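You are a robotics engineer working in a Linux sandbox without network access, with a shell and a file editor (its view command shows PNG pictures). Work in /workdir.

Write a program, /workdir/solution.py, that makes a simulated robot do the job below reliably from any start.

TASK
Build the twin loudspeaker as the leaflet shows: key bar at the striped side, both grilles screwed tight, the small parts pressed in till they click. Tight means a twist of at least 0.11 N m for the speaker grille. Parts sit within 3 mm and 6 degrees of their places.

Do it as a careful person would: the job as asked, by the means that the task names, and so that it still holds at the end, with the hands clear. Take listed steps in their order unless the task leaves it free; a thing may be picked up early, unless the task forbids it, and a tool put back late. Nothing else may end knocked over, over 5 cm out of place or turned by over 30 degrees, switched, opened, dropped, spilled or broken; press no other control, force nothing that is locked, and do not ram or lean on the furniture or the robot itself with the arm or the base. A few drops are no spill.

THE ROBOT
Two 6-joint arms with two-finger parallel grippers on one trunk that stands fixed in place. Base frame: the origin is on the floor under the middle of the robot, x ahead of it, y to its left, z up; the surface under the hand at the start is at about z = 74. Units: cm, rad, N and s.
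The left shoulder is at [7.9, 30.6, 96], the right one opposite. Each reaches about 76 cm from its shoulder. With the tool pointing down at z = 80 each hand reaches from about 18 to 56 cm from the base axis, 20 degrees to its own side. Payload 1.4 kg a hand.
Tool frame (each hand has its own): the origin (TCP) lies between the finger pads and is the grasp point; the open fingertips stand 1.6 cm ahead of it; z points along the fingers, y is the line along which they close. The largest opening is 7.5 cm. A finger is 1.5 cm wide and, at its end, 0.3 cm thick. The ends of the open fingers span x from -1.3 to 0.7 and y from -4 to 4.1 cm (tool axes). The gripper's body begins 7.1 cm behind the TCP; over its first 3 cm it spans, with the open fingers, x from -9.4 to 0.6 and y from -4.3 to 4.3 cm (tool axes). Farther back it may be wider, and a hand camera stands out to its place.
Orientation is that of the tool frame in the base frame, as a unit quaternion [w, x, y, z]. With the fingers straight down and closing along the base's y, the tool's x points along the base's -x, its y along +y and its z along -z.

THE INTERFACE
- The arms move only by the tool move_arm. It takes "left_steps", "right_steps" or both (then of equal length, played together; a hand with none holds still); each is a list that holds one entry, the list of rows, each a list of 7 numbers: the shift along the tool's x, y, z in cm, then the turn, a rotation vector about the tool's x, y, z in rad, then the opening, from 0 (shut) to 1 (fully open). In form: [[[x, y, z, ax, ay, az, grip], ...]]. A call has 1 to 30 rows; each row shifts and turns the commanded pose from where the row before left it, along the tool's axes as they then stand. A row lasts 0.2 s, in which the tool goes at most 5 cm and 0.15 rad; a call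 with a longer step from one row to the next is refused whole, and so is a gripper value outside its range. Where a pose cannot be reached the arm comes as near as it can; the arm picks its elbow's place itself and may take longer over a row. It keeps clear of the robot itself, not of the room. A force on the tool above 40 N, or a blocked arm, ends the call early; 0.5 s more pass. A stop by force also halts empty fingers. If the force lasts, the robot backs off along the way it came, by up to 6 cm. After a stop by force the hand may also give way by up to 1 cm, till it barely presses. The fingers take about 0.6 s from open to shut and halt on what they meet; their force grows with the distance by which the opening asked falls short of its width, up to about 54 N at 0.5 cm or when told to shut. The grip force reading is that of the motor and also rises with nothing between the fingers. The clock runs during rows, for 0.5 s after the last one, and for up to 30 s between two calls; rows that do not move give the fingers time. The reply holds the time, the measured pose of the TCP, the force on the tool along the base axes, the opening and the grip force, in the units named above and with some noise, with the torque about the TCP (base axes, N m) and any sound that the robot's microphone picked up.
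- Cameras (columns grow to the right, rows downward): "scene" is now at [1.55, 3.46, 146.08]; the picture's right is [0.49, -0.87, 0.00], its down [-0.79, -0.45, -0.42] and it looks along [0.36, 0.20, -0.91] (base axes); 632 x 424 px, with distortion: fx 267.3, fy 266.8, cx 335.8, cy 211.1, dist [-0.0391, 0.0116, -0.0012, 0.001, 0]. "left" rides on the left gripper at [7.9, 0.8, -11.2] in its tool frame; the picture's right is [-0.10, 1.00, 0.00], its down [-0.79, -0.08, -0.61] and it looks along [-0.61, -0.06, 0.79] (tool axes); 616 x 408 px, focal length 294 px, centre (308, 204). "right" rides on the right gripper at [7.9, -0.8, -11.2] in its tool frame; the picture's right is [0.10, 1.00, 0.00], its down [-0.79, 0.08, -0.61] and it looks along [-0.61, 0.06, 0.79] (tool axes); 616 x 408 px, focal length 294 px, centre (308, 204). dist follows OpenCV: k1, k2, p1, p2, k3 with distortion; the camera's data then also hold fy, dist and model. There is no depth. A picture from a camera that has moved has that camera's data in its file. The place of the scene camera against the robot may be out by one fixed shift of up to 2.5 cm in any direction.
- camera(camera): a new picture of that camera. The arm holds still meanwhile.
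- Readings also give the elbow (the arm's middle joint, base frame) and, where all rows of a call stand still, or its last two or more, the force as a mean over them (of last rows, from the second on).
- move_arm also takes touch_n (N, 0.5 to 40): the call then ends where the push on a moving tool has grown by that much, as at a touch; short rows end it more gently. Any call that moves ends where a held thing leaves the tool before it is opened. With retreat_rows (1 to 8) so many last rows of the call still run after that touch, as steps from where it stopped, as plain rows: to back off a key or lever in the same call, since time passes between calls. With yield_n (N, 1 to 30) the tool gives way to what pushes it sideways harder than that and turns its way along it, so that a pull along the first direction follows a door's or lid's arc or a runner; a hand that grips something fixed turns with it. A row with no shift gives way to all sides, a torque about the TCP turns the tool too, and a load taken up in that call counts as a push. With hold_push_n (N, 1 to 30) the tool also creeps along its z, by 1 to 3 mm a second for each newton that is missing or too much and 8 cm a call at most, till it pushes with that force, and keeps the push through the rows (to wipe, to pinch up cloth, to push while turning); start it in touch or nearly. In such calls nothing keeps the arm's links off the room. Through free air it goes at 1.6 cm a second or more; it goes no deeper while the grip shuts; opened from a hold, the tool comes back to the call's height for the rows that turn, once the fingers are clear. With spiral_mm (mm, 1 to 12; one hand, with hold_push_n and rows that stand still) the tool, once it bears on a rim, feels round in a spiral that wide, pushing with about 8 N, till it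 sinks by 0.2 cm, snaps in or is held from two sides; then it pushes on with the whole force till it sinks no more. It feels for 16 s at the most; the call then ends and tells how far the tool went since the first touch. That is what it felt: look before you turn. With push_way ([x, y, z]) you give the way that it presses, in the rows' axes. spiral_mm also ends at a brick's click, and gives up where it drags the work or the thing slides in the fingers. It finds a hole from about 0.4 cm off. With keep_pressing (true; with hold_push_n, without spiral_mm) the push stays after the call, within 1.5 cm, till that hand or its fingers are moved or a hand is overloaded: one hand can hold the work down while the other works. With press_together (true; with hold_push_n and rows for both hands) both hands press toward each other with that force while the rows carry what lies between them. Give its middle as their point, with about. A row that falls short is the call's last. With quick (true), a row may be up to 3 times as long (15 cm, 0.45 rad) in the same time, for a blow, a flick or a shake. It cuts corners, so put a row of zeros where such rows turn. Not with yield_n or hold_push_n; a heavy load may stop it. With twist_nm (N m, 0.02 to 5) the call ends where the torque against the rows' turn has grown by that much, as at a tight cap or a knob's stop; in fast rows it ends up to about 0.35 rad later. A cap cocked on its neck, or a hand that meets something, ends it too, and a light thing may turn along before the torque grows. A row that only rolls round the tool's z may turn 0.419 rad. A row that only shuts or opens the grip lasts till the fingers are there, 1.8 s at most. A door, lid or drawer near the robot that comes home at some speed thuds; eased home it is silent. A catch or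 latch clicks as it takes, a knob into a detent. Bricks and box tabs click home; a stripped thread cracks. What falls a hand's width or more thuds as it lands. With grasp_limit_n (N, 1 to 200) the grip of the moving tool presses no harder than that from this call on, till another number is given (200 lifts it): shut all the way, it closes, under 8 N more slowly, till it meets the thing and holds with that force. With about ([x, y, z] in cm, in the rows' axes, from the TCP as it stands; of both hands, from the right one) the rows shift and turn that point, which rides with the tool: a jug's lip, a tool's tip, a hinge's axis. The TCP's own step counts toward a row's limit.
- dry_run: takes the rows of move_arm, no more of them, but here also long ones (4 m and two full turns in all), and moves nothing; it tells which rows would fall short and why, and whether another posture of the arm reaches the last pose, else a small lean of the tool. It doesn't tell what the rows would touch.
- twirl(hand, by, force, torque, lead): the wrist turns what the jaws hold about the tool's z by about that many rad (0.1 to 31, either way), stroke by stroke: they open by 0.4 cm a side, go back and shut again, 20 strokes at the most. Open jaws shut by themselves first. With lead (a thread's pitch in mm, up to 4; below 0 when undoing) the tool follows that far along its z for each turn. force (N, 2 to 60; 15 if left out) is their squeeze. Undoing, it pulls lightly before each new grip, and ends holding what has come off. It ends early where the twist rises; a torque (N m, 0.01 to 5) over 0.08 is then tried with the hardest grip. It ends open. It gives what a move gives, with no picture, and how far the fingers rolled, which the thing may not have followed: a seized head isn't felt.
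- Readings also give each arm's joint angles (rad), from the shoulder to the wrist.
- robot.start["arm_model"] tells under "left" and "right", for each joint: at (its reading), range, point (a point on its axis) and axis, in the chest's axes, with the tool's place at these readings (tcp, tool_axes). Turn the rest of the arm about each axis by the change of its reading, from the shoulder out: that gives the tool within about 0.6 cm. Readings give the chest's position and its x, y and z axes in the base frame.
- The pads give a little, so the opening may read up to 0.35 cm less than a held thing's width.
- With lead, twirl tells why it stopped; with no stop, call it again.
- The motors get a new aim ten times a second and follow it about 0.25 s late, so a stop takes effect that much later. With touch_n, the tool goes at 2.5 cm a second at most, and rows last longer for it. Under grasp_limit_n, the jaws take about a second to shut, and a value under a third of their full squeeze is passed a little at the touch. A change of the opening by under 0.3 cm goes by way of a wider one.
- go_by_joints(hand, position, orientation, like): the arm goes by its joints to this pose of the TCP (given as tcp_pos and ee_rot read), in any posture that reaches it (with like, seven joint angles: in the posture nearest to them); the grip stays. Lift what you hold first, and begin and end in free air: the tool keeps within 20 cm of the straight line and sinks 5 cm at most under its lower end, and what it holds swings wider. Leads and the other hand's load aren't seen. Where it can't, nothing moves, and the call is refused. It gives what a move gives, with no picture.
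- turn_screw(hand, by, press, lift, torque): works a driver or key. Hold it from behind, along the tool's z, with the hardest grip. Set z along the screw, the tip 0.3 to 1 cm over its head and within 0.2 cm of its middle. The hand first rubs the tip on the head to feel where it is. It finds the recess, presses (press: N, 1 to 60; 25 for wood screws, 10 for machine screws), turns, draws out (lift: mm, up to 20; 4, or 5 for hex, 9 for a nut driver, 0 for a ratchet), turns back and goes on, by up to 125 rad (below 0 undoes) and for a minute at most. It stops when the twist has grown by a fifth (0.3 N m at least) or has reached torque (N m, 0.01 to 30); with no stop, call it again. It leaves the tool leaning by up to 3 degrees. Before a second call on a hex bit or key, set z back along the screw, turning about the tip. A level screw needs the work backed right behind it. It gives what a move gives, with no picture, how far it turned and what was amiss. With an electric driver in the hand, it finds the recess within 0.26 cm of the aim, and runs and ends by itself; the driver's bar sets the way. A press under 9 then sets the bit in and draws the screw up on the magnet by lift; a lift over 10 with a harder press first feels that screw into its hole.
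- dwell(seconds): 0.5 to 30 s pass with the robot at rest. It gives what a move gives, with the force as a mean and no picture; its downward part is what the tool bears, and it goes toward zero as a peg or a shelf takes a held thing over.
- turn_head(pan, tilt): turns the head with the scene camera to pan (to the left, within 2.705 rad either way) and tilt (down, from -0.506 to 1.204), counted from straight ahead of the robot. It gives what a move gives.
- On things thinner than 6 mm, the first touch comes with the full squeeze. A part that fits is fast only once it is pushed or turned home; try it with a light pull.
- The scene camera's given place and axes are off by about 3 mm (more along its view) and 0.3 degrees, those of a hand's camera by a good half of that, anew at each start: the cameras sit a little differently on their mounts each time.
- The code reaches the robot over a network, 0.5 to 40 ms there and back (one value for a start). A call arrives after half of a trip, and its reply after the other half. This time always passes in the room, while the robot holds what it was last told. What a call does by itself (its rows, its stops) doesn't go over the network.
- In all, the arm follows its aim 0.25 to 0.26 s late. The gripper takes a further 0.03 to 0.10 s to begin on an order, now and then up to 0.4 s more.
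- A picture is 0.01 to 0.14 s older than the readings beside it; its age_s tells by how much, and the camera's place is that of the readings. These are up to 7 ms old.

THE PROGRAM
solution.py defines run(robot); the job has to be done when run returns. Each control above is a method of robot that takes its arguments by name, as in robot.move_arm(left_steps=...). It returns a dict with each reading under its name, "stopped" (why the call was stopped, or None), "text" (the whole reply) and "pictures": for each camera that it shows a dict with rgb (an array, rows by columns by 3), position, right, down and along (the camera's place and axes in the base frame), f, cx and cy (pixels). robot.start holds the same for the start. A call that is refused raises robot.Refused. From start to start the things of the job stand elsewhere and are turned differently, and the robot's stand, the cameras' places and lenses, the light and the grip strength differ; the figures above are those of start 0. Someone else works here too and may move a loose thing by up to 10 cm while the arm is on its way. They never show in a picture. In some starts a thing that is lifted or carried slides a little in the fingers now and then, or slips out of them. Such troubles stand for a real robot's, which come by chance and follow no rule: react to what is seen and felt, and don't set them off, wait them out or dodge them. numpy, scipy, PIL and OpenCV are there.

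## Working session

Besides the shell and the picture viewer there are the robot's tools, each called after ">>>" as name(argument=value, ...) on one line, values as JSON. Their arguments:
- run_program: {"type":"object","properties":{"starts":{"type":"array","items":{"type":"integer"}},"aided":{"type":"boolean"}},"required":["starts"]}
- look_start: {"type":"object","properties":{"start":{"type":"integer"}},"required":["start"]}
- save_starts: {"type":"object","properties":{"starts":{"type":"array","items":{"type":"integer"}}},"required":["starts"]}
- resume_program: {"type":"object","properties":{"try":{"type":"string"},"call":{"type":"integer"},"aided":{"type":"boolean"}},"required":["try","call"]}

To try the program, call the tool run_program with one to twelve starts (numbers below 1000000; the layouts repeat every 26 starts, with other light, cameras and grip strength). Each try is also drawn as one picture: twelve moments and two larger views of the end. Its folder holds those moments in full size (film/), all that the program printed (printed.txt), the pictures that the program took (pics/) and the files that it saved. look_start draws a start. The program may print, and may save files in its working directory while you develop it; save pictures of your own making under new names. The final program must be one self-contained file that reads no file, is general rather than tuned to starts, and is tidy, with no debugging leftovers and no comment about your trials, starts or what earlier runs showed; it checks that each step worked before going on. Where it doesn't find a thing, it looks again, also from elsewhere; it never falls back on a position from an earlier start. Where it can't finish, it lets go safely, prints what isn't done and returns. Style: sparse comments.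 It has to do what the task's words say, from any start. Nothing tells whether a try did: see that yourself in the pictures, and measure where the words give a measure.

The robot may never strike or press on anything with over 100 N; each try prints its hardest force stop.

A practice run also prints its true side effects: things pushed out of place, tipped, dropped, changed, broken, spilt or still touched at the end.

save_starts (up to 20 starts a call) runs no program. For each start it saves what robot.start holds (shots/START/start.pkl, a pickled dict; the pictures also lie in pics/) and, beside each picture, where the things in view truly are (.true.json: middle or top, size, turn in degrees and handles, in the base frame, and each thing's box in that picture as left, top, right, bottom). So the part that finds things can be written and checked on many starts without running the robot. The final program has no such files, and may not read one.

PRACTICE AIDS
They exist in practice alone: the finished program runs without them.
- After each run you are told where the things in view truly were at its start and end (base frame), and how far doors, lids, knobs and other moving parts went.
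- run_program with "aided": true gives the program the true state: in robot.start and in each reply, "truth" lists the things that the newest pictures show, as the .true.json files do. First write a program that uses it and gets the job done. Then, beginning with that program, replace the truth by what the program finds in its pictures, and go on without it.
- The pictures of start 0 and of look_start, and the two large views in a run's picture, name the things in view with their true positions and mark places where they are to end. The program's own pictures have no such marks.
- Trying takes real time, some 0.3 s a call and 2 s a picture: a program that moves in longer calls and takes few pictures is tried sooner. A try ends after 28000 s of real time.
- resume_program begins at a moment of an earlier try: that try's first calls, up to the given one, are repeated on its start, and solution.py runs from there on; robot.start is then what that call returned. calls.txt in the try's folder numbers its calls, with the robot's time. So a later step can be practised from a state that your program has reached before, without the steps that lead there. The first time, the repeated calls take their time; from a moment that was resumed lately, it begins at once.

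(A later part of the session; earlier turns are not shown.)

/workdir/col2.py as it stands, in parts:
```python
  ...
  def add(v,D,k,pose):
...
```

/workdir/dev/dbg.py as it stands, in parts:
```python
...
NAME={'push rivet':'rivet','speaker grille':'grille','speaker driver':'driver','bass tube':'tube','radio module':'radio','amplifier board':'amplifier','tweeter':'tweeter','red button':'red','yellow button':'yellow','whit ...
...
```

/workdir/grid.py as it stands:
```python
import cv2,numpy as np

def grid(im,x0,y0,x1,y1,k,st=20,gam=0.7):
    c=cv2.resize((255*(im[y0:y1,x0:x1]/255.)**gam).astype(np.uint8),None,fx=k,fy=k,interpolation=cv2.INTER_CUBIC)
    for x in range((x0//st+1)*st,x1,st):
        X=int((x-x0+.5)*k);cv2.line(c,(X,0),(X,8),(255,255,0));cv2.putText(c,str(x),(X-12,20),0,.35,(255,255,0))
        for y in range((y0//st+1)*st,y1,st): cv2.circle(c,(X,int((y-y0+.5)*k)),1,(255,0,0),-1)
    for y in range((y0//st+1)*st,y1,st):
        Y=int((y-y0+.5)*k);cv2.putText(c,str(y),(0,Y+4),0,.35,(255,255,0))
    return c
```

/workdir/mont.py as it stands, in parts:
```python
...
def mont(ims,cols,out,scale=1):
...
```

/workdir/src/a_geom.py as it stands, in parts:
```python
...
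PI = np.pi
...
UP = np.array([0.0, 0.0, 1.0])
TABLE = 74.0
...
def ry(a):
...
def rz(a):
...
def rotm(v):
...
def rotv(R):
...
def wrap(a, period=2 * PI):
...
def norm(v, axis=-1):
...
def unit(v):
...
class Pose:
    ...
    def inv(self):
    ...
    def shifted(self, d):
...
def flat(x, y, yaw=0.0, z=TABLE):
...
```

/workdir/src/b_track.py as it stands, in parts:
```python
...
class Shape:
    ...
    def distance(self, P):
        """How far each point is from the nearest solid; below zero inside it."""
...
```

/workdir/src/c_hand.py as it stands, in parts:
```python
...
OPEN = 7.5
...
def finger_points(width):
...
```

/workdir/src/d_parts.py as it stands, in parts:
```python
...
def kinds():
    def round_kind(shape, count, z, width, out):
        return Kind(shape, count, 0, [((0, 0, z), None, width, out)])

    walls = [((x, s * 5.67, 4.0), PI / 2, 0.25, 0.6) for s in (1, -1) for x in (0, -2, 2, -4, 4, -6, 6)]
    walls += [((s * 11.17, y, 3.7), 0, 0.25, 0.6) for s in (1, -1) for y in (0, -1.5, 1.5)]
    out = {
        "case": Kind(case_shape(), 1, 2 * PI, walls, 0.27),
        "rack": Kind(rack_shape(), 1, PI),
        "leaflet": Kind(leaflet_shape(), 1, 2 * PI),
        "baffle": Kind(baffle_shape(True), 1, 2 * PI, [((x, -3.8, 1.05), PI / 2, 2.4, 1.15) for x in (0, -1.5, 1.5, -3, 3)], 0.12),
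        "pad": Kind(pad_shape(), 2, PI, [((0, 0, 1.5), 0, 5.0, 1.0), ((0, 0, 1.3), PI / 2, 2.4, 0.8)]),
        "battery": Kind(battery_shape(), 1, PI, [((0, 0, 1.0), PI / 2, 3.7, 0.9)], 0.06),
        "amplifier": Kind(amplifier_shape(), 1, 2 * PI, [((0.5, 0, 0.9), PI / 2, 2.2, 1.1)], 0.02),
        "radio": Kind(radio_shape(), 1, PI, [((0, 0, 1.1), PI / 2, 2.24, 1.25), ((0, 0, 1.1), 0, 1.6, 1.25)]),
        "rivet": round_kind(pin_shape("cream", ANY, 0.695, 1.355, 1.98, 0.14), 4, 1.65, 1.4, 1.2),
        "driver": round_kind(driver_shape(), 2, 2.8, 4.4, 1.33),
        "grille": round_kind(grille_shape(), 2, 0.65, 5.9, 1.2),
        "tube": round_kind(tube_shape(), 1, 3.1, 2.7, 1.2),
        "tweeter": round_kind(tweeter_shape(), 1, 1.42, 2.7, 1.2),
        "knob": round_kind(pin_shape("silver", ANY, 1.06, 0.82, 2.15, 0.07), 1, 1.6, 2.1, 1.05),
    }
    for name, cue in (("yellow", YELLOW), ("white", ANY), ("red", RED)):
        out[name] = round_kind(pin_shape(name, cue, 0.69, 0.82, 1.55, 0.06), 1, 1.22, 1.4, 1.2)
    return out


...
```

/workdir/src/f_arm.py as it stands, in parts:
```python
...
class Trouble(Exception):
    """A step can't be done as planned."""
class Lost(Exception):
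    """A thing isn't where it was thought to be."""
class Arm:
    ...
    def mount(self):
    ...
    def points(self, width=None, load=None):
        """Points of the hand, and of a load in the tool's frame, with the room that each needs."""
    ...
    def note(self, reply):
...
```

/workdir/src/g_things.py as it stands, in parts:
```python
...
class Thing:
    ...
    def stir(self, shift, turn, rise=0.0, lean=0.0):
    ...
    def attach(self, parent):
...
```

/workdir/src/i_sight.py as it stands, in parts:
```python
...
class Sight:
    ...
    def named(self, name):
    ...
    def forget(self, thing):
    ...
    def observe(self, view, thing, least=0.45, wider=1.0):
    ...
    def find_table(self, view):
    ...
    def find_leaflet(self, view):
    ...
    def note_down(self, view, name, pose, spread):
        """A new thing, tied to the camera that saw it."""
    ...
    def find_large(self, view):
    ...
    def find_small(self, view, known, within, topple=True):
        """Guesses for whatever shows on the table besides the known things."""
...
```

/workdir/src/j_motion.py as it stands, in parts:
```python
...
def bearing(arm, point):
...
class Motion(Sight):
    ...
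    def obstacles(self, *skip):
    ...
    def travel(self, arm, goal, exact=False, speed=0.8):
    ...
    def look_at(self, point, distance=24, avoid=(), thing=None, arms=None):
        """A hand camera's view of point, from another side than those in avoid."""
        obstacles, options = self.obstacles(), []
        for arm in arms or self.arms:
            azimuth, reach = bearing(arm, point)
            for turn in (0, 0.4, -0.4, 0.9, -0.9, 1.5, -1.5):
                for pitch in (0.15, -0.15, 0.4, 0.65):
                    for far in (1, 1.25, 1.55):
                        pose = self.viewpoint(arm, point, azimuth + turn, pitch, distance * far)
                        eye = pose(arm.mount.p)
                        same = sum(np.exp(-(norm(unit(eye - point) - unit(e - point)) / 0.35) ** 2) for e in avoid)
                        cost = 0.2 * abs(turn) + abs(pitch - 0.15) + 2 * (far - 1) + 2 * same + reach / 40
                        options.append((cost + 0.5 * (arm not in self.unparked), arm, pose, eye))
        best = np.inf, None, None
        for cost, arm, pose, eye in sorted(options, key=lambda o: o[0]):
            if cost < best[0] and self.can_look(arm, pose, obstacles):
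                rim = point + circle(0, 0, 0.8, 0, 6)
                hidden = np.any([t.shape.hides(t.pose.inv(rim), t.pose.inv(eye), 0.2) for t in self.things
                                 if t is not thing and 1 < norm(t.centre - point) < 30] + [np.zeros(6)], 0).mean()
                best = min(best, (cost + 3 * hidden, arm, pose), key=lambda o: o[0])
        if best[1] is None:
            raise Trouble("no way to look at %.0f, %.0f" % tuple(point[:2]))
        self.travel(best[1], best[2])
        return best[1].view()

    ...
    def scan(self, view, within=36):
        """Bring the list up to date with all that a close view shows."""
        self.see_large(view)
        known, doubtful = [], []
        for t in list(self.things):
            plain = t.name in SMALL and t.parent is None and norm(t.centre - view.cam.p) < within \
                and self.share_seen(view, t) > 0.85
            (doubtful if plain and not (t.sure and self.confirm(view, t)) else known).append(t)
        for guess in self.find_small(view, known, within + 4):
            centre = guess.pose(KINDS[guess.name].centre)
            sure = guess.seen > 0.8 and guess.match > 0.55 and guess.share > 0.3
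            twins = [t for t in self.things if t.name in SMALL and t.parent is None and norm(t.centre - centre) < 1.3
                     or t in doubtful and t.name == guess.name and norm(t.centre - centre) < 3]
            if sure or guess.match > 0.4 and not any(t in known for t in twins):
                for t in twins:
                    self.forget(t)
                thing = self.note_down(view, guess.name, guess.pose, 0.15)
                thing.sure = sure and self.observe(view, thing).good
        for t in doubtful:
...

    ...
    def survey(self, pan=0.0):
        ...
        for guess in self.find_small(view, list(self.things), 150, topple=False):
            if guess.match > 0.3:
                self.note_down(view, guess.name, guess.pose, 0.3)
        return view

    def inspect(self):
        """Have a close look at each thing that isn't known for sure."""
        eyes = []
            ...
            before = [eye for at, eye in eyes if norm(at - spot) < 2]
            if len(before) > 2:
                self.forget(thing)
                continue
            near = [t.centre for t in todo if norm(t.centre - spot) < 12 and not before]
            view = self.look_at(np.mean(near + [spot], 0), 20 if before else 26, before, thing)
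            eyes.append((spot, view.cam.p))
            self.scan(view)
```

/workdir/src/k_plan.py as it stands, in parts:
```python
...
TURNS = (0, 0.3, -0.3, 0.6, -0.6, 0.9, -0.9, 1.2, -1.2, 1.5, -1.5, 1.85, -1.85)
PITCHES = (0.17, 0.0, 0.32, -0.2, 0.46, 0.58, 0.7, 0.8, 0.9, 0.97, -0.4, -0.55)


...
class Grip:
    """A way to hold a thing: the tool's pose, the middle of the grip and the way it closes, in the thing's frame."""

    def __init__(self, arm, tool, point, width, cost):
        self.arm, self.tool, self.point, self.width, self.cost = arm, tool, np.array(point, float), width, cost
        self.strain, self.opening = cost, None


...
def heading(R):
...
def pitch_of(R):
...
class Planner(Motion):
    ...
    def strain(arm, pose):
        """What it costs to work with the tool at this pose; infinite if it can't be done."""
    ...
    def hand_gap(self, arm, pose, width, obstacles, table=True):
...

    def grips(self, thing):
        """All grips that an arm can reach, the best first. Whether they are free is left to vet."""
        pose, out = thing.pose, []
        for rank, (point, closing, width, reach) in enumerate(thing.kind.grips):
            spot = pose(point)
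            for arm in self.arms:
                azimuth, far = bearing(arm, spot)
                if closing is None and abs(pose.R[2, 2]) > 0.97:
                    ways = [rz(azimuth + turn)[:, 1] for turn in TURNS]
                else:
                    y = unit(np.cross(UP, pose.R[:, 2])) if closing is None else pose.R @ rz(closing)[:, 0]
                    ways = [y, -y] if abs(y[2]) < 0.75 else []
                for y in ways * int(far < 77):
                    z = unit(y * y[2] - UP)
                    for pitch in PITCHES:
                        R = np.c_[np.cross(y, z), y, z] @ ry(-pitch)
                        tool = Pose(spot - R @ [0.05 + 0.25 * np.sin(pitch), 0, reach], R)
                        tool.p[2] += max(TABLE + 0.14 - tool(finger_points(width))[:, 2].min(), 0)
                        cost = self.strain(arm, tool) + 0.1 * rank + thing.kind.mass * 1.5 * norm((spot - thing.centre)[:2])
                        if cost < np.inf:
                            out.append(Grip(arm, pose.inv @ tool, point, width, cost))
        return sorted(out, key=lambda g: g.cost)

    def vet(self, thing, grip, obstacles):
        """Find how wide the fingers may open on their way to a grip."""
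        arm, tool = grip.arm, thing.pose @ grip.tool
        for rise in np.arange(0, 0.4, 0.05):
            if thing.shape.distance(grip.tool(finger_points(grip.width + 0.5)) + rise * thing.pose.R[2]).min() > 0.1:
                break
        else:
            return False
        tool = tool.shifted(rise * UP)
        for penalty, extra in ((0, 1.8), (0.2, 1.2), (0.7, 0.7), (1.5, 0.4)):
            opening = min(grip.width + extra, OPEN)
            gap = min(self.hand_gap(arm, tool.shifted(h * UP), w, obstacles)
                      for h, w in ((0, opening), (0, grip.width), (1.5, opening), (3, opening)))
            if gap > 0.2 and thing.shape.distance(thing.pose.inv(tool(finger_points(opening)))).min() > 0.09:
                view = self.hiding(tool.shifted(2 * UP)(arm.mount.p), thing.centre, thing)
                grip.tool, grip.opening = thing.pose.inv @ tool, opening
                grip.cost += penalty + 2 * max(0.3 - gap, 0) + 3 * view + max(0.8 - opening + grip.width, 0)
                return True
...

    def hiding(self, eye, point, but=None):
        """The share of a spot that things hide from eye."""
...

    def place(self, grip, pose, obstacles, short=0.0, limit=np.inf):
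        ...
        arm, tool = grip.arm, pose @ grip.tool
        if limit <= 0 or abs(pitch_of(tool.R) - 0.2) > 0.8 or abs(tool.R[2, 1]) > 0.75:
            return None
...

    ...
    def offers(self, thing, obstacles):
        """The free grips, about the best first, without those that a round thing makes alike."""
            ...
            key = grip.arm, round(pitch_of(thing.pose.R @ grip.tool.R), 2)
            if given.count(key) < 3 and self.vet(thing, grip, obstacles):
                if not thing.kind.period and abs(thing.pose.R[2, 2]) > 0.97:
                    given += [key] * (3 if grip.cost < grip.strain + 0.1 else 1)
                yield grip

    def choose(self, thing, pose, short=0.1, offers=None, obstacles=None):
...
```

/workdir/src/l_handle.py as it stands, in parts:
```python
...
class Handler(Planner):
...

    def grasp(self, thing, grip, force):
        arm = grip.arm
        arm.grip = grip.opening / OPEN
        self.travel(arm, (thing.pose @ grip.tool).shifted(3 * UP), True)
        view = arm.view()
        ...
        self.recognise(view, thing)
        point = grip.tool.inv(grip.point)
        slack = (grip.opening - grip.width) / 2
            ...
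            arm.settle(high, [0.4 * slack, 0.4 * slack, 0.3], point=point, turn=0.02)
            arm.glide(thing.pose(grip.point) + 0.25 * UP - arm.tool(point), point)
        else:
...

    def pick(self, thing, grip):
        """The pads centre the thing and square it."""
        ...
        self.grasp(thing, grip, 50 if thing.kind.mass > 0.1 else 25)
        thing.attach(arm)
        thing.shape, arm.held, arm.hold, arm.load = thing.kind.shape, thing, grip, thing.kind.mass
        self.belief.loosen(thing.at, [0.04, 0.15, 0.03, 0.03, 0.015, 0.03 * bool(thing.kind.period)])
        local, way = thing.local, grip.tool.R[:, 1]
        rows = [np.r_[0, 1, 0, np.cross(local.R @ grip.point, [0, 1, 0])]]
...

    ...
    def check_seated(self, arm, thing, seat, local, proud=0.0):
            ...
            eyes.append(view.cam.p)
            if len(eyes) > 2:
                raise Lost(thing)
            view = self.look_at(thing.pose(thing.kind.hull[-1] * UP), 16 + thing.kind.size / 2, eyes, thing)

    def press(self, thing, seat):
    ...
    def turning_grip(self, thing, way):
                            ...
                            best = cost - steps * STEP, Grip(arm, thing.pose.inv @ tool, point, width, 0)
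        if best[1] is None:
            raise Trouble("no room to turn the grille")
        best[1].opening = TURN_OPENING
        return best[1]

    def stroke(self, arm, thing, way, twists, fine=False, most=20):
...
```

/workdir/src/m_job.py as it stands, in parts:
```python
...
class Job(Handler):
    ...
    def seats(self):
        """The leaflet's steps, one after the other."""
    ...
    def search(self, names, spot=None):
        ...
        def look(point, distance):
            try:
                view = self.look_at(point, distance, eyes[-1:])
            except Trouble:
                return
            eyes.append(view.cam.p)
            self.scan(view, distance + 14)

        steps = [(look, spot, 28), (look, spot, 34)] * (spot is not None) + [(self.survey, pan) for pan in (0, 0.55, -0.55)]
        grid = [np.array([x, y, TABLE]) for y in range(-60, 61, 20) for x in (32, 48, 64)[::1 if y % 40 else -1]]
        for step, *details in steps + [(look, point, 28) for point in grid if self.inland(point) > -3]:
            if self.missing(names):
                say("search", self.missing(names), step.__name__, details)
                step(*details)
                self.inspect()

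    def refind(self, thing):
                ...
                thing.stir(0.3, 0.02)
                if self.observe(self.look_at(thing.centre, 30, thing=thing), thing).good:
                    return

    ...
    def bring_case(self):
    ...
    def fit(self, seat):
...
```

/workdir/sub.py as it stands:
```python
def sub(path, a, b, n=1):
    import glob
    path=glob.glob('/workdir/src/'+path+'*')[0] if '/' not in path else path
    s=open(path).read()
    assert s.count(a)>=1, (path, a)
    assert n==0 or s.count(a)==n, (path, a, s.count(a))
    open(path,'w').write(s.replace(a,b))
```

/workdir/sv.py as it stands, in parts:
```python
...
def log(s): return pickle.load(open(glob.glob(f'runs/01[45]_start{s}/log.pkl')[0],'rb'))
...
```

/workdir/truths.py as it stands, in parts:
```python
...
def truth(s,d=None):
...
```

```bash
cd /workdir; python - <<'EOF'
import sys;sys.path.insert(0,'/workdir')
from sub import sub
sub('k_','''    """A way to hold a thing: the tool's pose, the middle of the grip and the way it closes, in the thing's frame."""

    def __init__(self, arm, tool, point, width, cost):
        self.arm, self.tool, self.point, self.width, self.cost = arm, tool, np.array(point, float), width, cost
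        self.strain, self.opening = cost, None
''','''    """A way to hold a thing: the tool's pose and the middle of the grip, in the thing's frame.
    The open hand may come at it askew, and leave it to the pads to turn it square."""

    def __init__(self, arm, tool, point, width, cost, askew=Pose()):
        self.arm, self.tool, self.point, self.width, self.cost = arm, tool, np.array(point, float), width, cost
        self.strain, self.opening, self.askew = cost, None, askew

    @property
    def onset(self):
        return self.askew @ self.tool
''')
s=open('/workdir/src/k_plan.py').read()
a=s.index('    def grips(self, thing):');b=s.index('    def hiding(')
s=s[:a]+'''    def grips(self, thing):
        """All grips that an arm can reach, the best first. Whether they are free is left to vet."""
        pose, out = thing.pose, []
        for rank, (point, closing, width, reach) in enumerate(thing.kind.grips):
            spot, any_way = pose(point), closing is None and abs(pose.R[2, 2]) > 0.97
            for arm in self.arms:
                azimuth, far = bearing(arm, spot)
                if any_way:
                    ways = [rz(azimuth + turn)[:, 1] for turn in TURNS]
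                else:
                    y = unit(np.cross(UP, pose.R[:, 2])) if closing is None else pose.R @ rz(closing)[:, 0]
                    ways = [y, -y] if abs(y[2]) < 0.75 else []
                for y in ways * int(far < 77):
                    z = unit(y * y[2] - UP)
                    square = np.c_[np.cross(y, z), y, z]
                    off, styles = wrap(azimuth - heading(square)), [(0, 0, reach, PITCHES, 0.1 * rank)]
                    if far > 60 and abs(off) < (0.1 if any_way else 1.3):
                        spare = 0.07 * width if closing is None else np.ptp(pose(thing.kind.hull) @ square[:, 0]) / 2 - 0.7
                        styles += [(skew, share * spare, 1.42, FAR_PITCHES, 1 + 5 * abs(skew) + share) for share in (0, 0.5, 1)
                                   for skew in {0, np.clip(off, -0.3, 0.3), np.clip(off, -0.55, 0.55)}]
                    for skew, back, out_by, pitches, penalty in styles:
                        middle, askew = spot + back * square[:, 0], Pose(spot, rz(skew)) @ Pose(-spot)
                        for pitch in pitches:
                            R = square @ ry(-pitch)
                            tool = Pose(middle - R @ [0.05 + 0.25 * np.sin(pitch) * (out_by == reach), 0, out_by], R)
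                            tool.p[2] += max(TABLE + 0.14 - tool(finger_points(width))[:, 2].min(), 0)
                            cost = self.strain(arm, askew @ tool) + penalty + thing.kind.mass * 1.5 * norm((middle - thing.centre)[:2])
                            if cost < np.inf:
                                out.append(Grip(arm, pose.inv @ tool, pose.inv(middle), width, cost, pose.inv @ askew @ pose))
        return sorted(out, key=lambda g: g.cost)

    def vet(self, thing, grip, obstacles):
        """Find how wide the fingers may open on their way to a grip."""
        for rise in np.arange(0, 0.4, 0.05):
            lifted = grip.tool.shifted(rise * thing.pose.R[2])
            if thing.shape.distance(lifted(finger_points(grip.width + 0.5))).min() > 0.1:
                break
        else:
            return False
        arm, tool = grip.arm, thing.pose @ grip.askew @ lifted
        span = grip.width + norm(rotv(grip.askew.R)) * thing.kind.radius * 1.4
        for penalty, extra in ((0, 1.8), (0.2, 1.2), (0.7, 0.7), (1.5, 0.4)):
            opening = min(span + extra, OPEN)
            gap = min(self.hand_gap(arm, tool.shifted(h * UP), w, obstacles)
                      for h, w in ((0, opening), (0, grip.width), (1.5, opening), (3, opening)))
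            if gap > 0.2 and thing.shape.distance(thing.pose.inv(tool(finger_points(opening)))).min() > 0.09:
                view = self.hiding(tool.shifted(2 * UP)(arm.mount.p), thing.centre, thing)
                grip.tool, grip.opening = lifted, opening
                grip.cost += penalty + 2 * max(0.3 - gap, 0) + 3 * view + max(0.8 - opening + span, 0)
                return True
        return False

'''+s[b:]
open('/workdir/src/k_plan.py','w').write(s)
sub('k_','''PITCHES = (0.17, 0.0, 0.32, -0.2, 0.46, 0.58, 0.7, 0.8, 0.9, 0.97, -0.4, -0.55)
''','''PITCHES = (0.17, 0.0, 0.32, -0.2, 0.46, 0.58, 0.7, 0.8, 0.9, -0.4, -0.55)
FAR_PITCHES = (0.7, 0.8, 0.88, 0.94, 0.98, 1.01, 1.04, 1.07, 1.1, 1.13)
''')
sub('k_','abs(pitch_of(tool.R) - 0.2) > 0.8','not -0.7 < pitch_of(tool.R) < 1.2')
sub('k_','''            if given.count(key) < 3 and self.vet(thing, grip, obstacles):
                if not thing.kind.period and abs(thing.pose.R[2, 2]) > 0.97:
                    given += [key] * (3 if grip.cost < grip.strain + 0.1 else 1)
''','''            if given.count(key) < 3 and self.vet(thing, grip, obstacles):
                if not thing.kind.period and abs(thing.pose.R[2, 2]) > 0.97:
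                    given += [key] * (3 if grip.cost < grip.strain + 0.1 else 1)
                given += [key] * (grip.strain > 3)
''')
sub('d_','[((0.5, 0, 0.9), PI / 2, 2.2, 1.1)], 0.02)','[((0.5, 0, 0.9), way, 2.2, 1.1) for way in (PI / 2, 0)], 0.02)')

s=open('/workdir/src/l_handle.py').read()
a=s.index('    def grasp(');b=s.index('    def pick(')
g=s[a:b].replace('grip.tool.inv(grip.point)','POINT').replace('thing.pose @ grip.tool','thing.pose @ grip.onset').replace('thing.pose(grip.point)','thing.pose(middle)')
g=g.replace('point = POINT','point, middle = grip.tool.inv(grip.point), grip.askew(grip.point)')
open('/workdir/src/l_handle.py','w').write(s[:a]+g+s[b:])
sub('l_','''        thing.attach(arm)
        thing.shape''','''        thing.attach(arm)
        thing.local = thing.local @ grip.askew
        thing.stir(norm(rotv(grip.askew.R)), 0)
        thing.shape''')

sub('j_','''            if sure or guess.match > 0.4''','''            if guess.pose.tilt > 0.01:
                sure &= any(t.name == guess.name and t.pose.R[:, 2] @ guess.pose.R[:, 2] > 0.85 for t in twins)
            if sure or guess.match > 0.4''')
sub('j_','''            if guess.match > 0.3:
''','''            if guess.match > 0.3 and min(bearing(arm, guess.pose.p)[1] for arm in self.arms) < 80:
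''')
sub('j_','''    def inspect(self):''','''    def inspect(self, distance=26):''')
sub('j_','''            if len(before) > 2:
                self.forget(thing)
                continue
            near = [t.centre for t in todo if norm(t.centre - spot) < 12 and not before]
            view = self.look_at(np.mean(near + [spot], 0), 20 if before else 26, before, thing)
            eyes.append((spot, view.cam.p))
            self.scan(view)
''','''            near = [t.centre for t in todo if norm(t.centre - spot) < 12 and not before and distance > 20]
            view = len(before) < 4 and self.look_at(np.mean(near + [spot], 0), 19 if before else distance, before, thing)
            if view:
                eyes.append((spot, view.cam.p))
                self.scan(view)
            else:
                self.forget(thing)
''')
sub('j_','''        if best[1] is None:
            raise Trouble("no way to look at %.0f, %.0f" % tuple(point[:2]))
        self.travel(best[1], best[2])
        return best[1].view()
''','''        if best[1] is not None:
            self.travel(best[1], best[2])
            return best[1].view()
''')
sub('j_','''from another side than those in avoid."""''','''from another side than those in avoid, or None."""''')
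sub('l_','''            if len(eyes) > 2:
                raise Lost(thing)
            view = self.look_at(thing.pose(thing.kind.hull[-1] * UP), 16 + thing.kind.size / 2, eyes, thing)
''','''            view = len(eyes) < 3 and self.look_at(thing.pose(thing.kind.hull[-1] * UP), 16 + thing.kind.size / 2, eyes, thing)
            if not view:
                raise Lost(thing)
''')
sub('m_','''            try:
                view = self.look_at(point, distance, eyes[-1:])
            except Trouble:
                return
            eyes.append(view.cam.p)
            self.scan(view, distance + 14)

        steps = [(look, spot, 28), (look, spot, 34)] * (spot is not None) + [(self.survey, pan) for pan in (0, 0.55, -0.55)]
''','''            view = self.look_at(point, distance, eyes[-1:])
            if view:
                eyes.append(view.cam.p)
                self.scan(view, distance + 14)

        def doubt_surplus():
            for t in self.things:
                t.sure &= t.parent is not None or len(self.named(t.name)) <= t.kind.count
            self.inspect(17)

        steps = [(look, spot, 28), (look, spot, 34)] * (spot is not None) + [(doubt_surplus,)]
        steps += [(self.survey, pan) for pan in (0, 0.55, -0.55)] + [(doubt_surplus,)]
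''')
sub('m_','''                if self.observe(self.look_at(thing.centre, 30, thing=thing), thing).good:
''','''                view = self.look_at(thing.centre, 30, thing=thing)
                if view and self.observe(view, thing).good:
''')
EOF
cat > p1.py <<'EOF'
from sv import *
from col2 import NAME
from truths import truth
import re
class Fake:
    n=0
    def __init__(s,L): s.start=L[0][1]
def world(s):
    L=log(s if s<12 else 0);W=Job(Fake(L));r=[r for tag,r in L if tag=='scene'][2]
    for a in W.arms: a.note(L[2][1])
    v=W.head.view(r['pictures']['scene']);W.find_table(v)
    if s<12:
        W.find_leaflet(v);W.find_large(v)
        for g in W.find_small(v,W.things,200,False): W.note_down(v,g.name,g.pose,.3)
    else:
        for t in truth(s):
            n=NAME.get(t['name']) or 'rack'
            W.add(n,flat(*t['centre'][:2],np.radians(t['yaw'])),.1)
    return W
def pick(W,t,g): W._t=t;g.arm.held=t;g.arm.hold=g;g.arm._g=g;print('      askew %.0f back %.1f open %.1f cost %.1f'%(np.degrees(norm(rotv(g.askew.R))),norm((g.point-t.kind.grips[0][0])[:2]),g.opening,g.cost)) if g.strain>2.5 else 0
def set_down(W,a,p): W._t.local=p.pose;a.held=None
def insert(W,a,p,seat,local):
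    t=W._t;t.parent=seat.host;t.local=local;a.held=None
    print('     %.1fs'%(time.time()-T[0])) if time.time()-T[0]>3 else 0;T[0]=time.time()
Job.pick,Job.set_down,Job.insert=pick,set_down,insert
import lib
Job.fit.__globals__['say']=lambda *a,**k: print(*a) if a[0]!='fit' or float(a[-1].split()[1])>3 else 0
T=[0]
if __name__=='__main__':
  np.set_printoptions(precision=1,suppress=True)
  for s in map(int,sys.argv[1:]):
    W=world(s);print('=====',s,W.named('case'),np.degrees(W.named('case')[0].pose.yaw).round());T[0]=time.time()
    try: W.bring_case()
    except Trouble as e: print('TROUBLE',e);continue
    T[0]=time.time()
    for seat in W.seats():
        if any(not t.fitted for t in W.named(seat.name)) and seat.host:
            try: W.fit(seat)
            except Trouble as e: print('TROUBLE',seat.name,e)
EOF
./mk.sh dev/dbg.py; grep -n "NAME" col2.py | head -2; (timeout 500 python p1.py 3 4 9 12 > /tmp/a.txt 2>&1 &  timeout 500 python p1.py 13 18 22 25 > /tmp/b.txt 2>&1; wait); cat /tmp/a.txt /tmp/b.txt
```

```text
5:NAME={'push rivet':'rivet','speaker grille':'grille','speaker driver':'driver','bass tube':'tube','radio module':'radio','amplifier board':'amplifier','tweeter':'tweeter','red button':'red','yellow button':'yellow','white button':'white','damping pad':'pad','battery pack':'battery','speaker case':'case','baffle plate':'baffle'}
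16:    k=NAME[n];f=seek(v,KINDS[k].shape,p,prior_info([.2,.2,.12,.004,.004,.02]),12)
Traceback (most recent call last):
  File "/workdir/p1.py", line 32, in <module>
    W=world(s);print('=====',s,W.named('case'),np.degrees(W.named('case')[0].pose.yaw).round());T[0]=time.time()
  File "/workdir/p1.py", line 9, in world
    L=log(s if s<12 else 0);W=Job(Fake(L));r=[r for tag,r in L if tag=='scene'][2]
                              ~~~^^^^^^^^^
  File "/workdir/src/j_motion.py", line 21, in __init__
    super().__init__(robot)
    ~~~~~~~~~~~~~~~~^^^^^^^
  File "/workdir/src/i_sight.py", line 23, in __init__
    self.arms = [Arm(robot, side, self.belief) for side in SIDES]
                 ~~~^^^^^^^^^^^^^^^^^^^^^^^^^^
  File "/workdir/src/f_arm.py", line 30, in __init__
    self.note(robot.start)
    ~~~~~~~~~^^^^^^^^^^^^^
  File "/workdir/src/f_arm.py", line 101, in note
    sounds = " ".join(line for line in reply["text"].split("\n") if line.startswith("heard"))
                                       ~~~~~^^^^^^^^
KeyError: 'text'
Traceback (most recent call last):
  File "/workdir/p1.py", line 32, in <module>
    W=world(s);print('=====',s,W.named('case'),np.degrees(W.named('case')[0].pose.yaw).round());T[0]=time.time()
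  File "/workdir/p1.py", line 9, in world
    L=log(s if s<12 else 0);W=Job(Fake(L));r=[r for tag,r in L if tag=='scene'][2]
                              ~~~^^^^^^^^^
  File "/workdir/src/j_motion.py", line 21, in __init__
    super().__init__(robot)
    ~~~~~~~~~~~~~~~~^^^^^^^
  File "/workdir/src/i_sight.py", line 23, in __init__
    self.arms = [Arm(robot, side, self.belief) for side in SIDES]
                 ~~~^^^^^^^^^^^^^^^^^^^^^^^^^^
  File "/workdir/src/f_arm.py", line 30, in __init__
    self.note(robot.start)
    ~~~~~~~~~^^^^^^^^^^^^^
  File "/workdir/src/f_arm.py", line 101, in note
    sounds = " ".join(line for line in reply["text"].split("\n") if line.startswith("heard"))
                                       ~~~~~^^^^^^^^
KeyError: 'text'
```

```bash
cd /workdir; sed -i "s/    def __init__(s,L): s.start=L\[0\]\[1\]/    def __init__(s,L):\n        s.start=L[0][1]\n        for _,r in L: r.setdefault('text','')/; s/n=NAME.get(t\['name'\]) or 'rack'/n=NAME.get(t['name']) or {'volume knob':'knob'}.get(t['name'],'rack')/" p1.py; (timeout 500 python p1.py 3 4 9 12 > /tmp/a.txt 2>&1 &  timeout 500 python p1.py 13 18 22 25 > /tmp/b.txt 2>&1; wait); cat /tmp/a.txt /tmp/b.txt
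```

```text
===== 3 [case at 58.6, 8.6] -140.0
Traceback (most recent call last):
  File "/workdir/p1.py", line 35, in <module>
    try: W.bring_case()
         ~~~~~~~~~~~~^^
  File "/workdir/src/m_job.py", line 122, in bring_case
    if self.choose(case, pose, obstacles=self.obstacles(case, *blocking))[1]:
       ~~~~~~~~~~~^^^^^^^^^^^^^^^^^^^^^^^^^^^^^^^^^^^^^^^^^^^^^^^^^^^^^^^
  File "/workdir/src/k_plan.py", line 178, in choose
    for grip in offers or self.offers(thing, obstacles):
                ^^^^^^^^^^^^^^^^^^^^^^^^^^^^^^^^^^^^^^^
  File "/workdir/src/k_plan.py", line 172, in offers
    given += [key] * (grip.strain > 3)
             ~~~~~~^~~~~~~~~~~~~~~~~~~
TypeError: can't multiply sequence by non-int of type 'numpy.bool'
===== 13 [case at 55.6, 7.7] -64.0
Traceback (most recent call last):
  File "/workdir/p1.py", line 35, in <module>
    try: W.bring_case()
         ~~~~~~~~~~~~^^
  File "/workdir/src/m_job.py", line 122, in bring_case
    if self.choose(case, pose, obstacles=self.obstacles(case, *blocking))[1]:
       ~~~~~~~~~~~^^^^^^^^^^^^^^^^^^^^^^^^^^^^^^^^^^^^^^^^^^^^^^^^^^^^^^^
  File "/workdir/src/k_plan.py", line 178, in choose
    for grip in offers or self.offers(thing, obstacles):
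                ^^^^^^^^^^^^^^^^^^^^^^^^^^^^^^^^^^^^^^^
  File "/workdir/src/k_plan.py", line 172, in offers
    given += [key] * (grip.strain > 3)
             ~~~~~~^~~~~~~~~~~~~~~~~~~
TypeError: can't multiply sequence by non-int of type 'numpy.bool'
```

```bash
cd /workdir; sed -i 's/given += \[key\] \* (grip.strain > 3)/given += [key] * int(grip.strain > 3)/' src/k_plan.py; (timeout 500 python p1.py 3 4 9 12 > /tmp/a.txt 2>&1 &  timeout 500 python p1.py 13 18 22 25 > /tmp/b.txt 2>&1; wait); cat /tmp/a.txt /tmp/b.txt
```

```text
===== 3 [case at 58.6, 8.6] -140.0
case to [40. 16. 74.] 175.25021862758726 [rivet at 43.7, 8.2] cost 10.5
shift rivet at 43.7, 8.2 left pitch 10 [32. -2. 74.] tilt 0
shift case at 58.6, 8.6 left pitch 18 [40. 16. 74.] tilt 0
      askew 0 back 11.3 open 2.0 cost 3.4
fit amplifier at 70.3, 32.9 left pitch 40 cost 5.0 short 0.0
      askew 17 back 0.0 open 5.8 cost 3.7
===== 4 [case at 54.2, 14.9] 97.0
case to [30.  2. 74.] 97.33376756928728 [driver at 27.4, 10.7, driver at 27.3, -9.1] cost 8.2
shift driver at 27.4, 10.7 left pitch 10 [36. 26. 74.] tilt 0
shift driver at 27.3, -9.1 right pitch 10 [ 36. -34.  74.] tilt 0
shift case at 54.2, 14.9 left pitch 10 [30.  2. 74.] tilt 0
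shift pad at 64.7, 36.6 left pitch 33 [50. 26. 74.] tilt 0
     4.6s
shift pad at 53.6, 69.3 left pitch 40 [46. 56. 74.] tilt 0
fit battery at 70.9, 53.4 left pitch 46 cost 7.9 short 0.3
      askew 17 back 2.6 open 7.1 cost 6.1
TROUBLE radio no way to move the radio
shift baffle at 44.8, 41.5 left pitch 10 [43.5 42.1 74. ] tilt 0
     4.2s
===== 9 [case at 56.2, 13.4] 0.0
case to [36. 14. 74.] 15.157939765158169 [] cost 6.9
shift case at 56.2, 13.4 left pitch 10 [36. 14. 74.] tilt 0
      askew 0 back 2.0 open 2.0 cost 2.6
shift pad at 64.4, 56.3 left pitch 46 [34. 46. 74.] tilt 0
TROUBLE battery no way to move the battery
fit driver at 76.4, -10.0 right pitch 61 cost 6.4 short 0.5
      askew 0 back 0.0 open 6.2 cost 3.8
===== 12 [case at 54.7, 5.9] 107.0
case to [32.  6. 74.] 152.0 [battery at 35.7, 7.5] cost 5.6
shift battery at 35.7, 7.5 right pitch 10 [ 44. -12.  74.] tilt 0
shift case at 54.7, 5.9 left pitch 10 [32.  6. 74.] tilt 0
shift radio at 77.7, -34.1 right pitch 56 [44. 16. 74.] tilt 0
      askew 32 back 0.1 open 5.3 cost 7.0
===== 13 [case at 55.6, 7.7] -64.0
case to [30.  0. 74.] -64.0 [rivet at 32.9, -7.9] cost 6.2
shift rivet at 32.9, -7.9 right pitch 10 [ 44. -12.  74.] tilt 0
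shift case at 55.6, 7.7 left pitch 10 [30.  0. 74.] tilt 0
      askew 0 back 11.3 open 2.0 cost 3.3
shift pad at 67.2, 26.5 left pitch 33 [50. 30. 74.] tilt 0
fit driver at 78.1, -35.3 right pitch 60 cost 6.2 short 0.5
      askew 0 back 0.0 open 6.2 cost 3.5
===== 18 [case at 54.7, 17.1] -93.0
case to [28.  0. 74.] -93.0 [] cost 1.5
shift case at 54.7, 17.1 left pitch 10 [28.  0. 74.] tilt 0
      askew 0 back 11.3 open 2.0 cost 3.2
TROUBLE pad no way to move the pad
shift amplifier at 63.1, 34.5 left pitch 26 [51.9 35.7 74. ] tilt 0
===== 22 [case at 54.0, 10.0] -104.0
case to [30. -4. 74.] -104.0 [] cost 2.2
shift case at 54.0, 10.0 left pitch 10 [30. -4. 74.] tilt 0
      askew 0 back 11.3 open 2.0 cost 3.2
shift pad at 74.7, 38.0 left pitch 56 [40. 56. 74.] tilt 0
      askew 0 back 0.2 open 6.8 cost 4.3
shift amplifier at 70.3, 22.2 left pitch 40 [40.1 55.7 74. ] tilt 0
      askew 0 back 0.8 open 3.4 cost 3.1
fit radio at 67.8, -8.3 right pitch 46 cost 3.7 short 0.0
fit rivet at 71.7, -1.9 right pitch 56 cost 6.0 short 0.2
      askew 0 back 0.0 open 3.2 cost 3.4
===== 25 [case at 32.6, 26.8] -180.0
case to [26.  0. 74.] -90.0 [] cost 4.4
shift case at 32.6, 26.8 right pitch 40 [26.  0. 74.] tilt 0
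      askew 0 back 0.0 open 2.0 cost 4.2
shift pad at 51.8, 34.4 left pitch 10 [48. 34. 74.] tilt 0
shift pad at 48.0, 34.0 left pitch 10 [48. 34. 74.] tilt 0
shift pad at 48.0, 34.0 left pitch 10 [48. 34. 74.] tilt 0
shift pad at 48.0, 34.0 left pitch 10 [48. 34. 74.] tilt 0
TROUBLE pad no way to fit the pad
     184.9s
fit amplifier at 54.6, 55.2 left pitch -0 cost 4.3 short 0.0
```

```bash
cd /workdir; ls runs/027_start2/film | head -20; python - <<'EOF'
from lib import *
import json,glob,pickle
from mont import mont
fs=sorted(glob.glob('/workdir/runs/027_start2/film/*.png'))
print([cv2.imread(f).shape for f in fs[:3]])
mont([cv2.imread(f)[...,::-1] for f in fs[-6:]],3,'v/a.png')
EOF
```

```text
00_687s.png
01_727s.png
02_767s.png
03_767s.png
04_808s.png
05_851s.png
06_900s.png
07_947s.png
08_998s.png
09_998s.png
10_1051s.png
11_1092s.png
[(400, 640, 3), (400, 640, 3), (400, 640, 3)]
```

View /workdir/v/a.png

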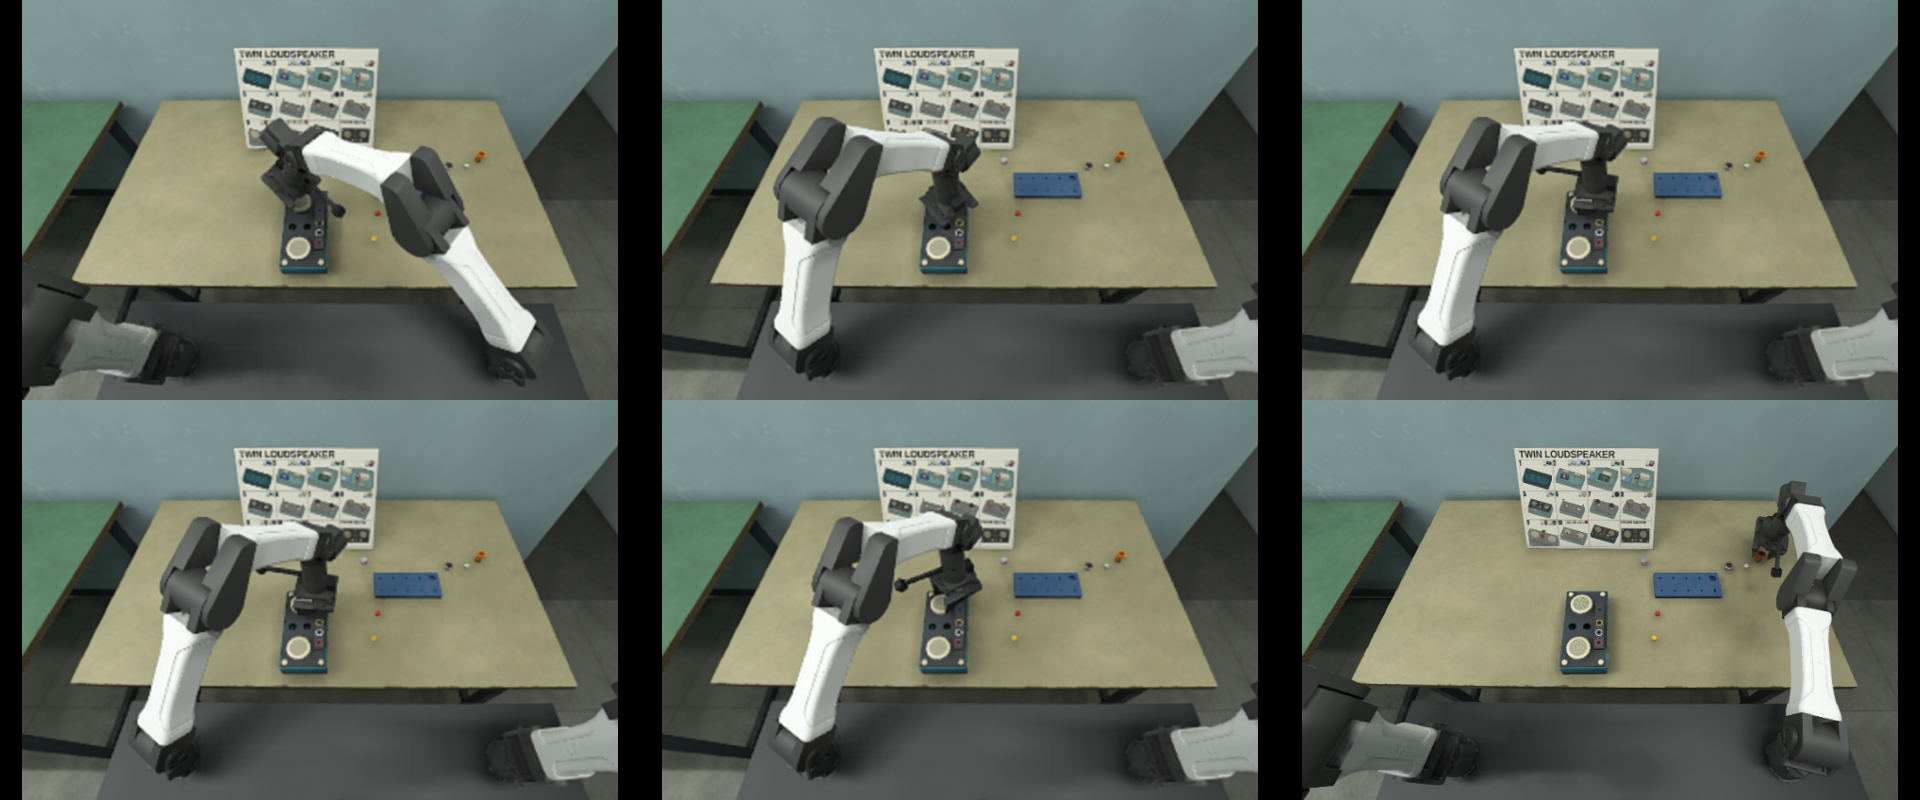

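```bash
cd /workdir; python - <<'EOF'
import sys;sys.path.insert(0,'/workdir')
from sub import sub
sub('k_','''[(0, 0, reach, PITCHES, 0.1 * rank)]
                    if far > 60 and abs(off) < (0.1 if any_way else 1.3):''','''[(0, 0, 0, reach, PITCHES, 0.1 * rank)]
                    if far > 60 and abs(off) < (0.1 if any_way else 1.6):''')
sub('k_','''                        styles += [(skew, share * spare, 1.42, FAR_PITCHES, 1 + 5 * abs(skew) + share) for share in (0, 0.5, 1)
                                   for skew in {0, np.clip(off, -0.3, 0.3), np.clip(off, -0.55, 0.55)}]
                    for skew, back, out_by, pitches, penalty in styles:
                        middle, askew = spot + back * square[:, 0], Pose(spot, rz(skew)) @ Pose(-spot)
                        for pitch in pitches:
                            R = square @ ry(-pitch)
''','''                        styles += [(skew, roll, share * spare, 1.42, FAR_PITCHES, 1 + 5 * abs(skew) + 6 * abs(roll) + share)
                                   for skew in {0, np.clip(off, -0.3, 0.3), np.clip(off, -0.6, 0.6)} for share in (0, 0.5, 1)
                                   for roll in (0, 0.2, -0.2, 0.4, -0.4)[:5 if far > 69 else 1]]
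                    for skew, roll, back, out_by, pitches, penalty in styles:
                        middle = spot + back * square[:, 0]
                        for pitch in pitches:
                            R = square @ ry(-pitch)
                            askew = Pose(spot, rz(skew) @ rotm(roll * R[:, 2])) @ Pose(-spot)
''')
sub('k_','''            if thing.shape.distance(lifted(finger_points(grip.width + 0.5))).min() > 0.1:
                break
''','''            if thing.shape.distance(lifted(finger_points(grip.width + 0.5))).min() > 0.1:
                break
''')
EOF
cat > p2.py <<'EOF'
from p1 import *
np.set_printoptions(precision=2,suppress=True)
def show(s,name):
    W=world(s);t=max(W.named(name),key=lambda t:min(bearing(a,t.centre)[1] for a in W.arms));t0=time.time()
    G=W.grips(t);t1=time.time();ob=W.obstacles(t);O=list(W.offers(t,ob))
    print(s,t,'r %.1f'%min(bearing(a,t.centre)[1] for a in W.arms),len(G),len(O),'%.1fs %.1fs'%(t1-t0,time.time()-t1))
    for g in O[:3]: print('   pitch %.0f'%np.degrees(pitch_of(t.pose.R@g.tool.R)),'askew',np.degrees(rotv(t.pose.R@g.askew.R@t.pose.R.T)).round(),g.point,g.width,'open %.1f cost %.1f'%(g.opening,g.cost))
    if not O:
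        for g in G[:4]:
            T=t.pose@g.onset;pts,room=g.arm.points(g.width+1);z=T(pts)[:,2]-room-TABLE
            print('   x pitch %.0f'%np.degrees(pitch_of(t.pose.R@g.tool.R)),np.degrees(rotv(t.pose.R@g.askew.R@t.pose.R.T)).round(),g.point,'low',z.min().round(2),z.argmin(),W.hand_gap(g.arm,T,g.width+1,ob,False))
for s,n in ((4,'radio'),(9,'battery'),(18,'pad'),(25,'pad'),(12,'radio'),(9,'driver')): show(s,n)
W=world(25);c=W.named('case')[0];c.local=flat(26,0,-PI/2);seat=W.seats()[0];t=W.named('pad')[0];print(W.things)
ob=W.obstacles(t)
for g in list(W.offers(t,ob))[:8]:
    for turn in (0,PI):
        T=seat.pose@Pose(R=rz(turn))@g.tool;print(g.arm.side,g.width,np.degrees([heading(T.R),pitch_of(T.R)]),W.strain(g.arm,T),[round(W.hand_gap(g.arm,T.shifted(h*UP),g.width+.5,ob),2) for h in (0,.3,.6)])
EOF
timeout 300 python p2.py
```

```text
4 radio at 73.6, -4.0 r 72.4 148 4 0.3s 2.0s
   pitch 58 askew [-18.  -8.  12.] [0.  0.  1.1] 2.24 open 4.3 cost 6.4
   pitch 58 askew [-18.  -8.   8.] [0.  0.  1.1] 2.24 open 4.3 cost 6.8
   pitch 58 askew [-18.  -8.  12.] [-0.11  0.    1.1 ] 2.24 open 4.3 cost 6.8
9 battery at 67.6, 46.2 r 63.7 28 10 0.0s 0.2s
   pitch 54 askew [ 0.  0. 34.] [0. 0. 1.] 3.7 open 7.5 cost 6.2
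   pitch 50 askew [ 0.  0. 34.] [0. 0. 1.] 3.7 open 7.5 cost 6.2
   pitch 46 askew [ 0.  0. 34.] [0. 0. 1.] 3.7 open 7.5 cost 6.3
18 pad at 77.5, 40.6 r 72.3 201 7 0.2s 1.6s
   pitch 58 askew [ 9. -3. 28.] [0.  0.  1.5] 5.0 open 7.5 cost 8.4
   pitch 58 askew [ 9. -3. 28.] [0.   0.24 1.5 ] 5.0 open 7.5 cost 8.8
   pitch 56 askew [  8.   6. -41.] [-0.89  0.    1.3 ] 2.4 open 7.2 cost 8.4
25 pad at 65.6, 73.1 r 73.6 115 4 0.2s 0.8s
   pitch 56 askew [ 0.  0. -8.] [-1.78  0.    1.3 ] 2.4 open 4.8 cost 5.3
   pitch 56 askew [-7. -7.  6.] [-1.78  0.    1.3 ] 2.4 open 5.0 cost 5.9
   pitch 56 askew [  7.   6. -14.] [-1.78  0.    1.3 ] 2.4 open 5.4 cost 6.5
12 radio at 77.7, -34.1 r 71.8 218 4 0.2s 1.2s
   pitch 56 askew [ 0.  0. 34.] [0.  0.  1.1] 2.24 open 5.4 cost 6.7
   pitch 56 askew [ 0.  0. 34.] [ 0.11 -0.    1.1 ] 2.24 open 5.4 cost 7.1
   pitch 56 askew [ 0.  0. 34.] [ 0.22 -0.    1.1 ] 2.24 open 5.4 cost 7.6
9 driver at 76.4, -10.0 r 73.2 52 3 0.1s 0.3s
   pitch 61 askew [0. 0. 0.] [0.  0.  2.8] 4.4 open 6.2 cost 3.8
   pitch 60 askew [0. 0. 0.] [-0.3  -0.08  2.8 ] 4.4 open 6.2 cost 4.8
   pitch 63 askew [-20.  -6.  10.] [0.  0.  2.8] 4.4 open 7.5 cost 6.0
[case at 26.0, -0.0, amplifier at 54.6, 55.2, pad at 65.6, 73.1, pad at 51.8, 34.4, baffle at 33.7, 61.8, driver at 26.8, 38.8, driver at 35.4, 15.5, radio at 49.1, -17.0, rivet at 47.1, 51.7, rivet at 57.7, 25.8, rivet at 35.0, -22.7, rivet at 51.8, 23.5, grille at 36.2, 4.5, grille at 35.4, -15.5, tweeter at 57.4, -1.5, tube at 57.9, 19.1]
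left 2.4 [-90.    56.15] 2.1562131224680785 [np.float64(-0.08), np.float64(-0.08), np.float64(-0.08)]
left 2.4 [90.   56.15] inf [np.float64(-0.63), np.float64(-0.33), np.float64(-0.08)]
left 2.4 [-90.    56.15] 2.1562131224680785 [np.float64(-0.08), np.float64(-0.08), np.float64(-0.08)]
left 2.4 [90.   56.15] inf [np.float64(-0.63), np.float64(-0.33), np.float64(-0.08)]
left 2.4 [-90.    56.15] 2.1562131224680785 [np.float64(-0.08), np.float64(-0.08), np.float64(-0.08)]
left 2.4 [90.   56.15] inf [np.float64(-0.63), np.float64(-0.33), np.float64(-0.08)]
left 2.4 [-90.    57.87] 2.2550562606657376 [np.float64(-0.08), np.float64(-0.08), np.float64(-0.08)]
left 2.4 [90.   57.87] inf [np.float64(-1.07), np.float64(-0.77), np.float64(-0.47)]
```

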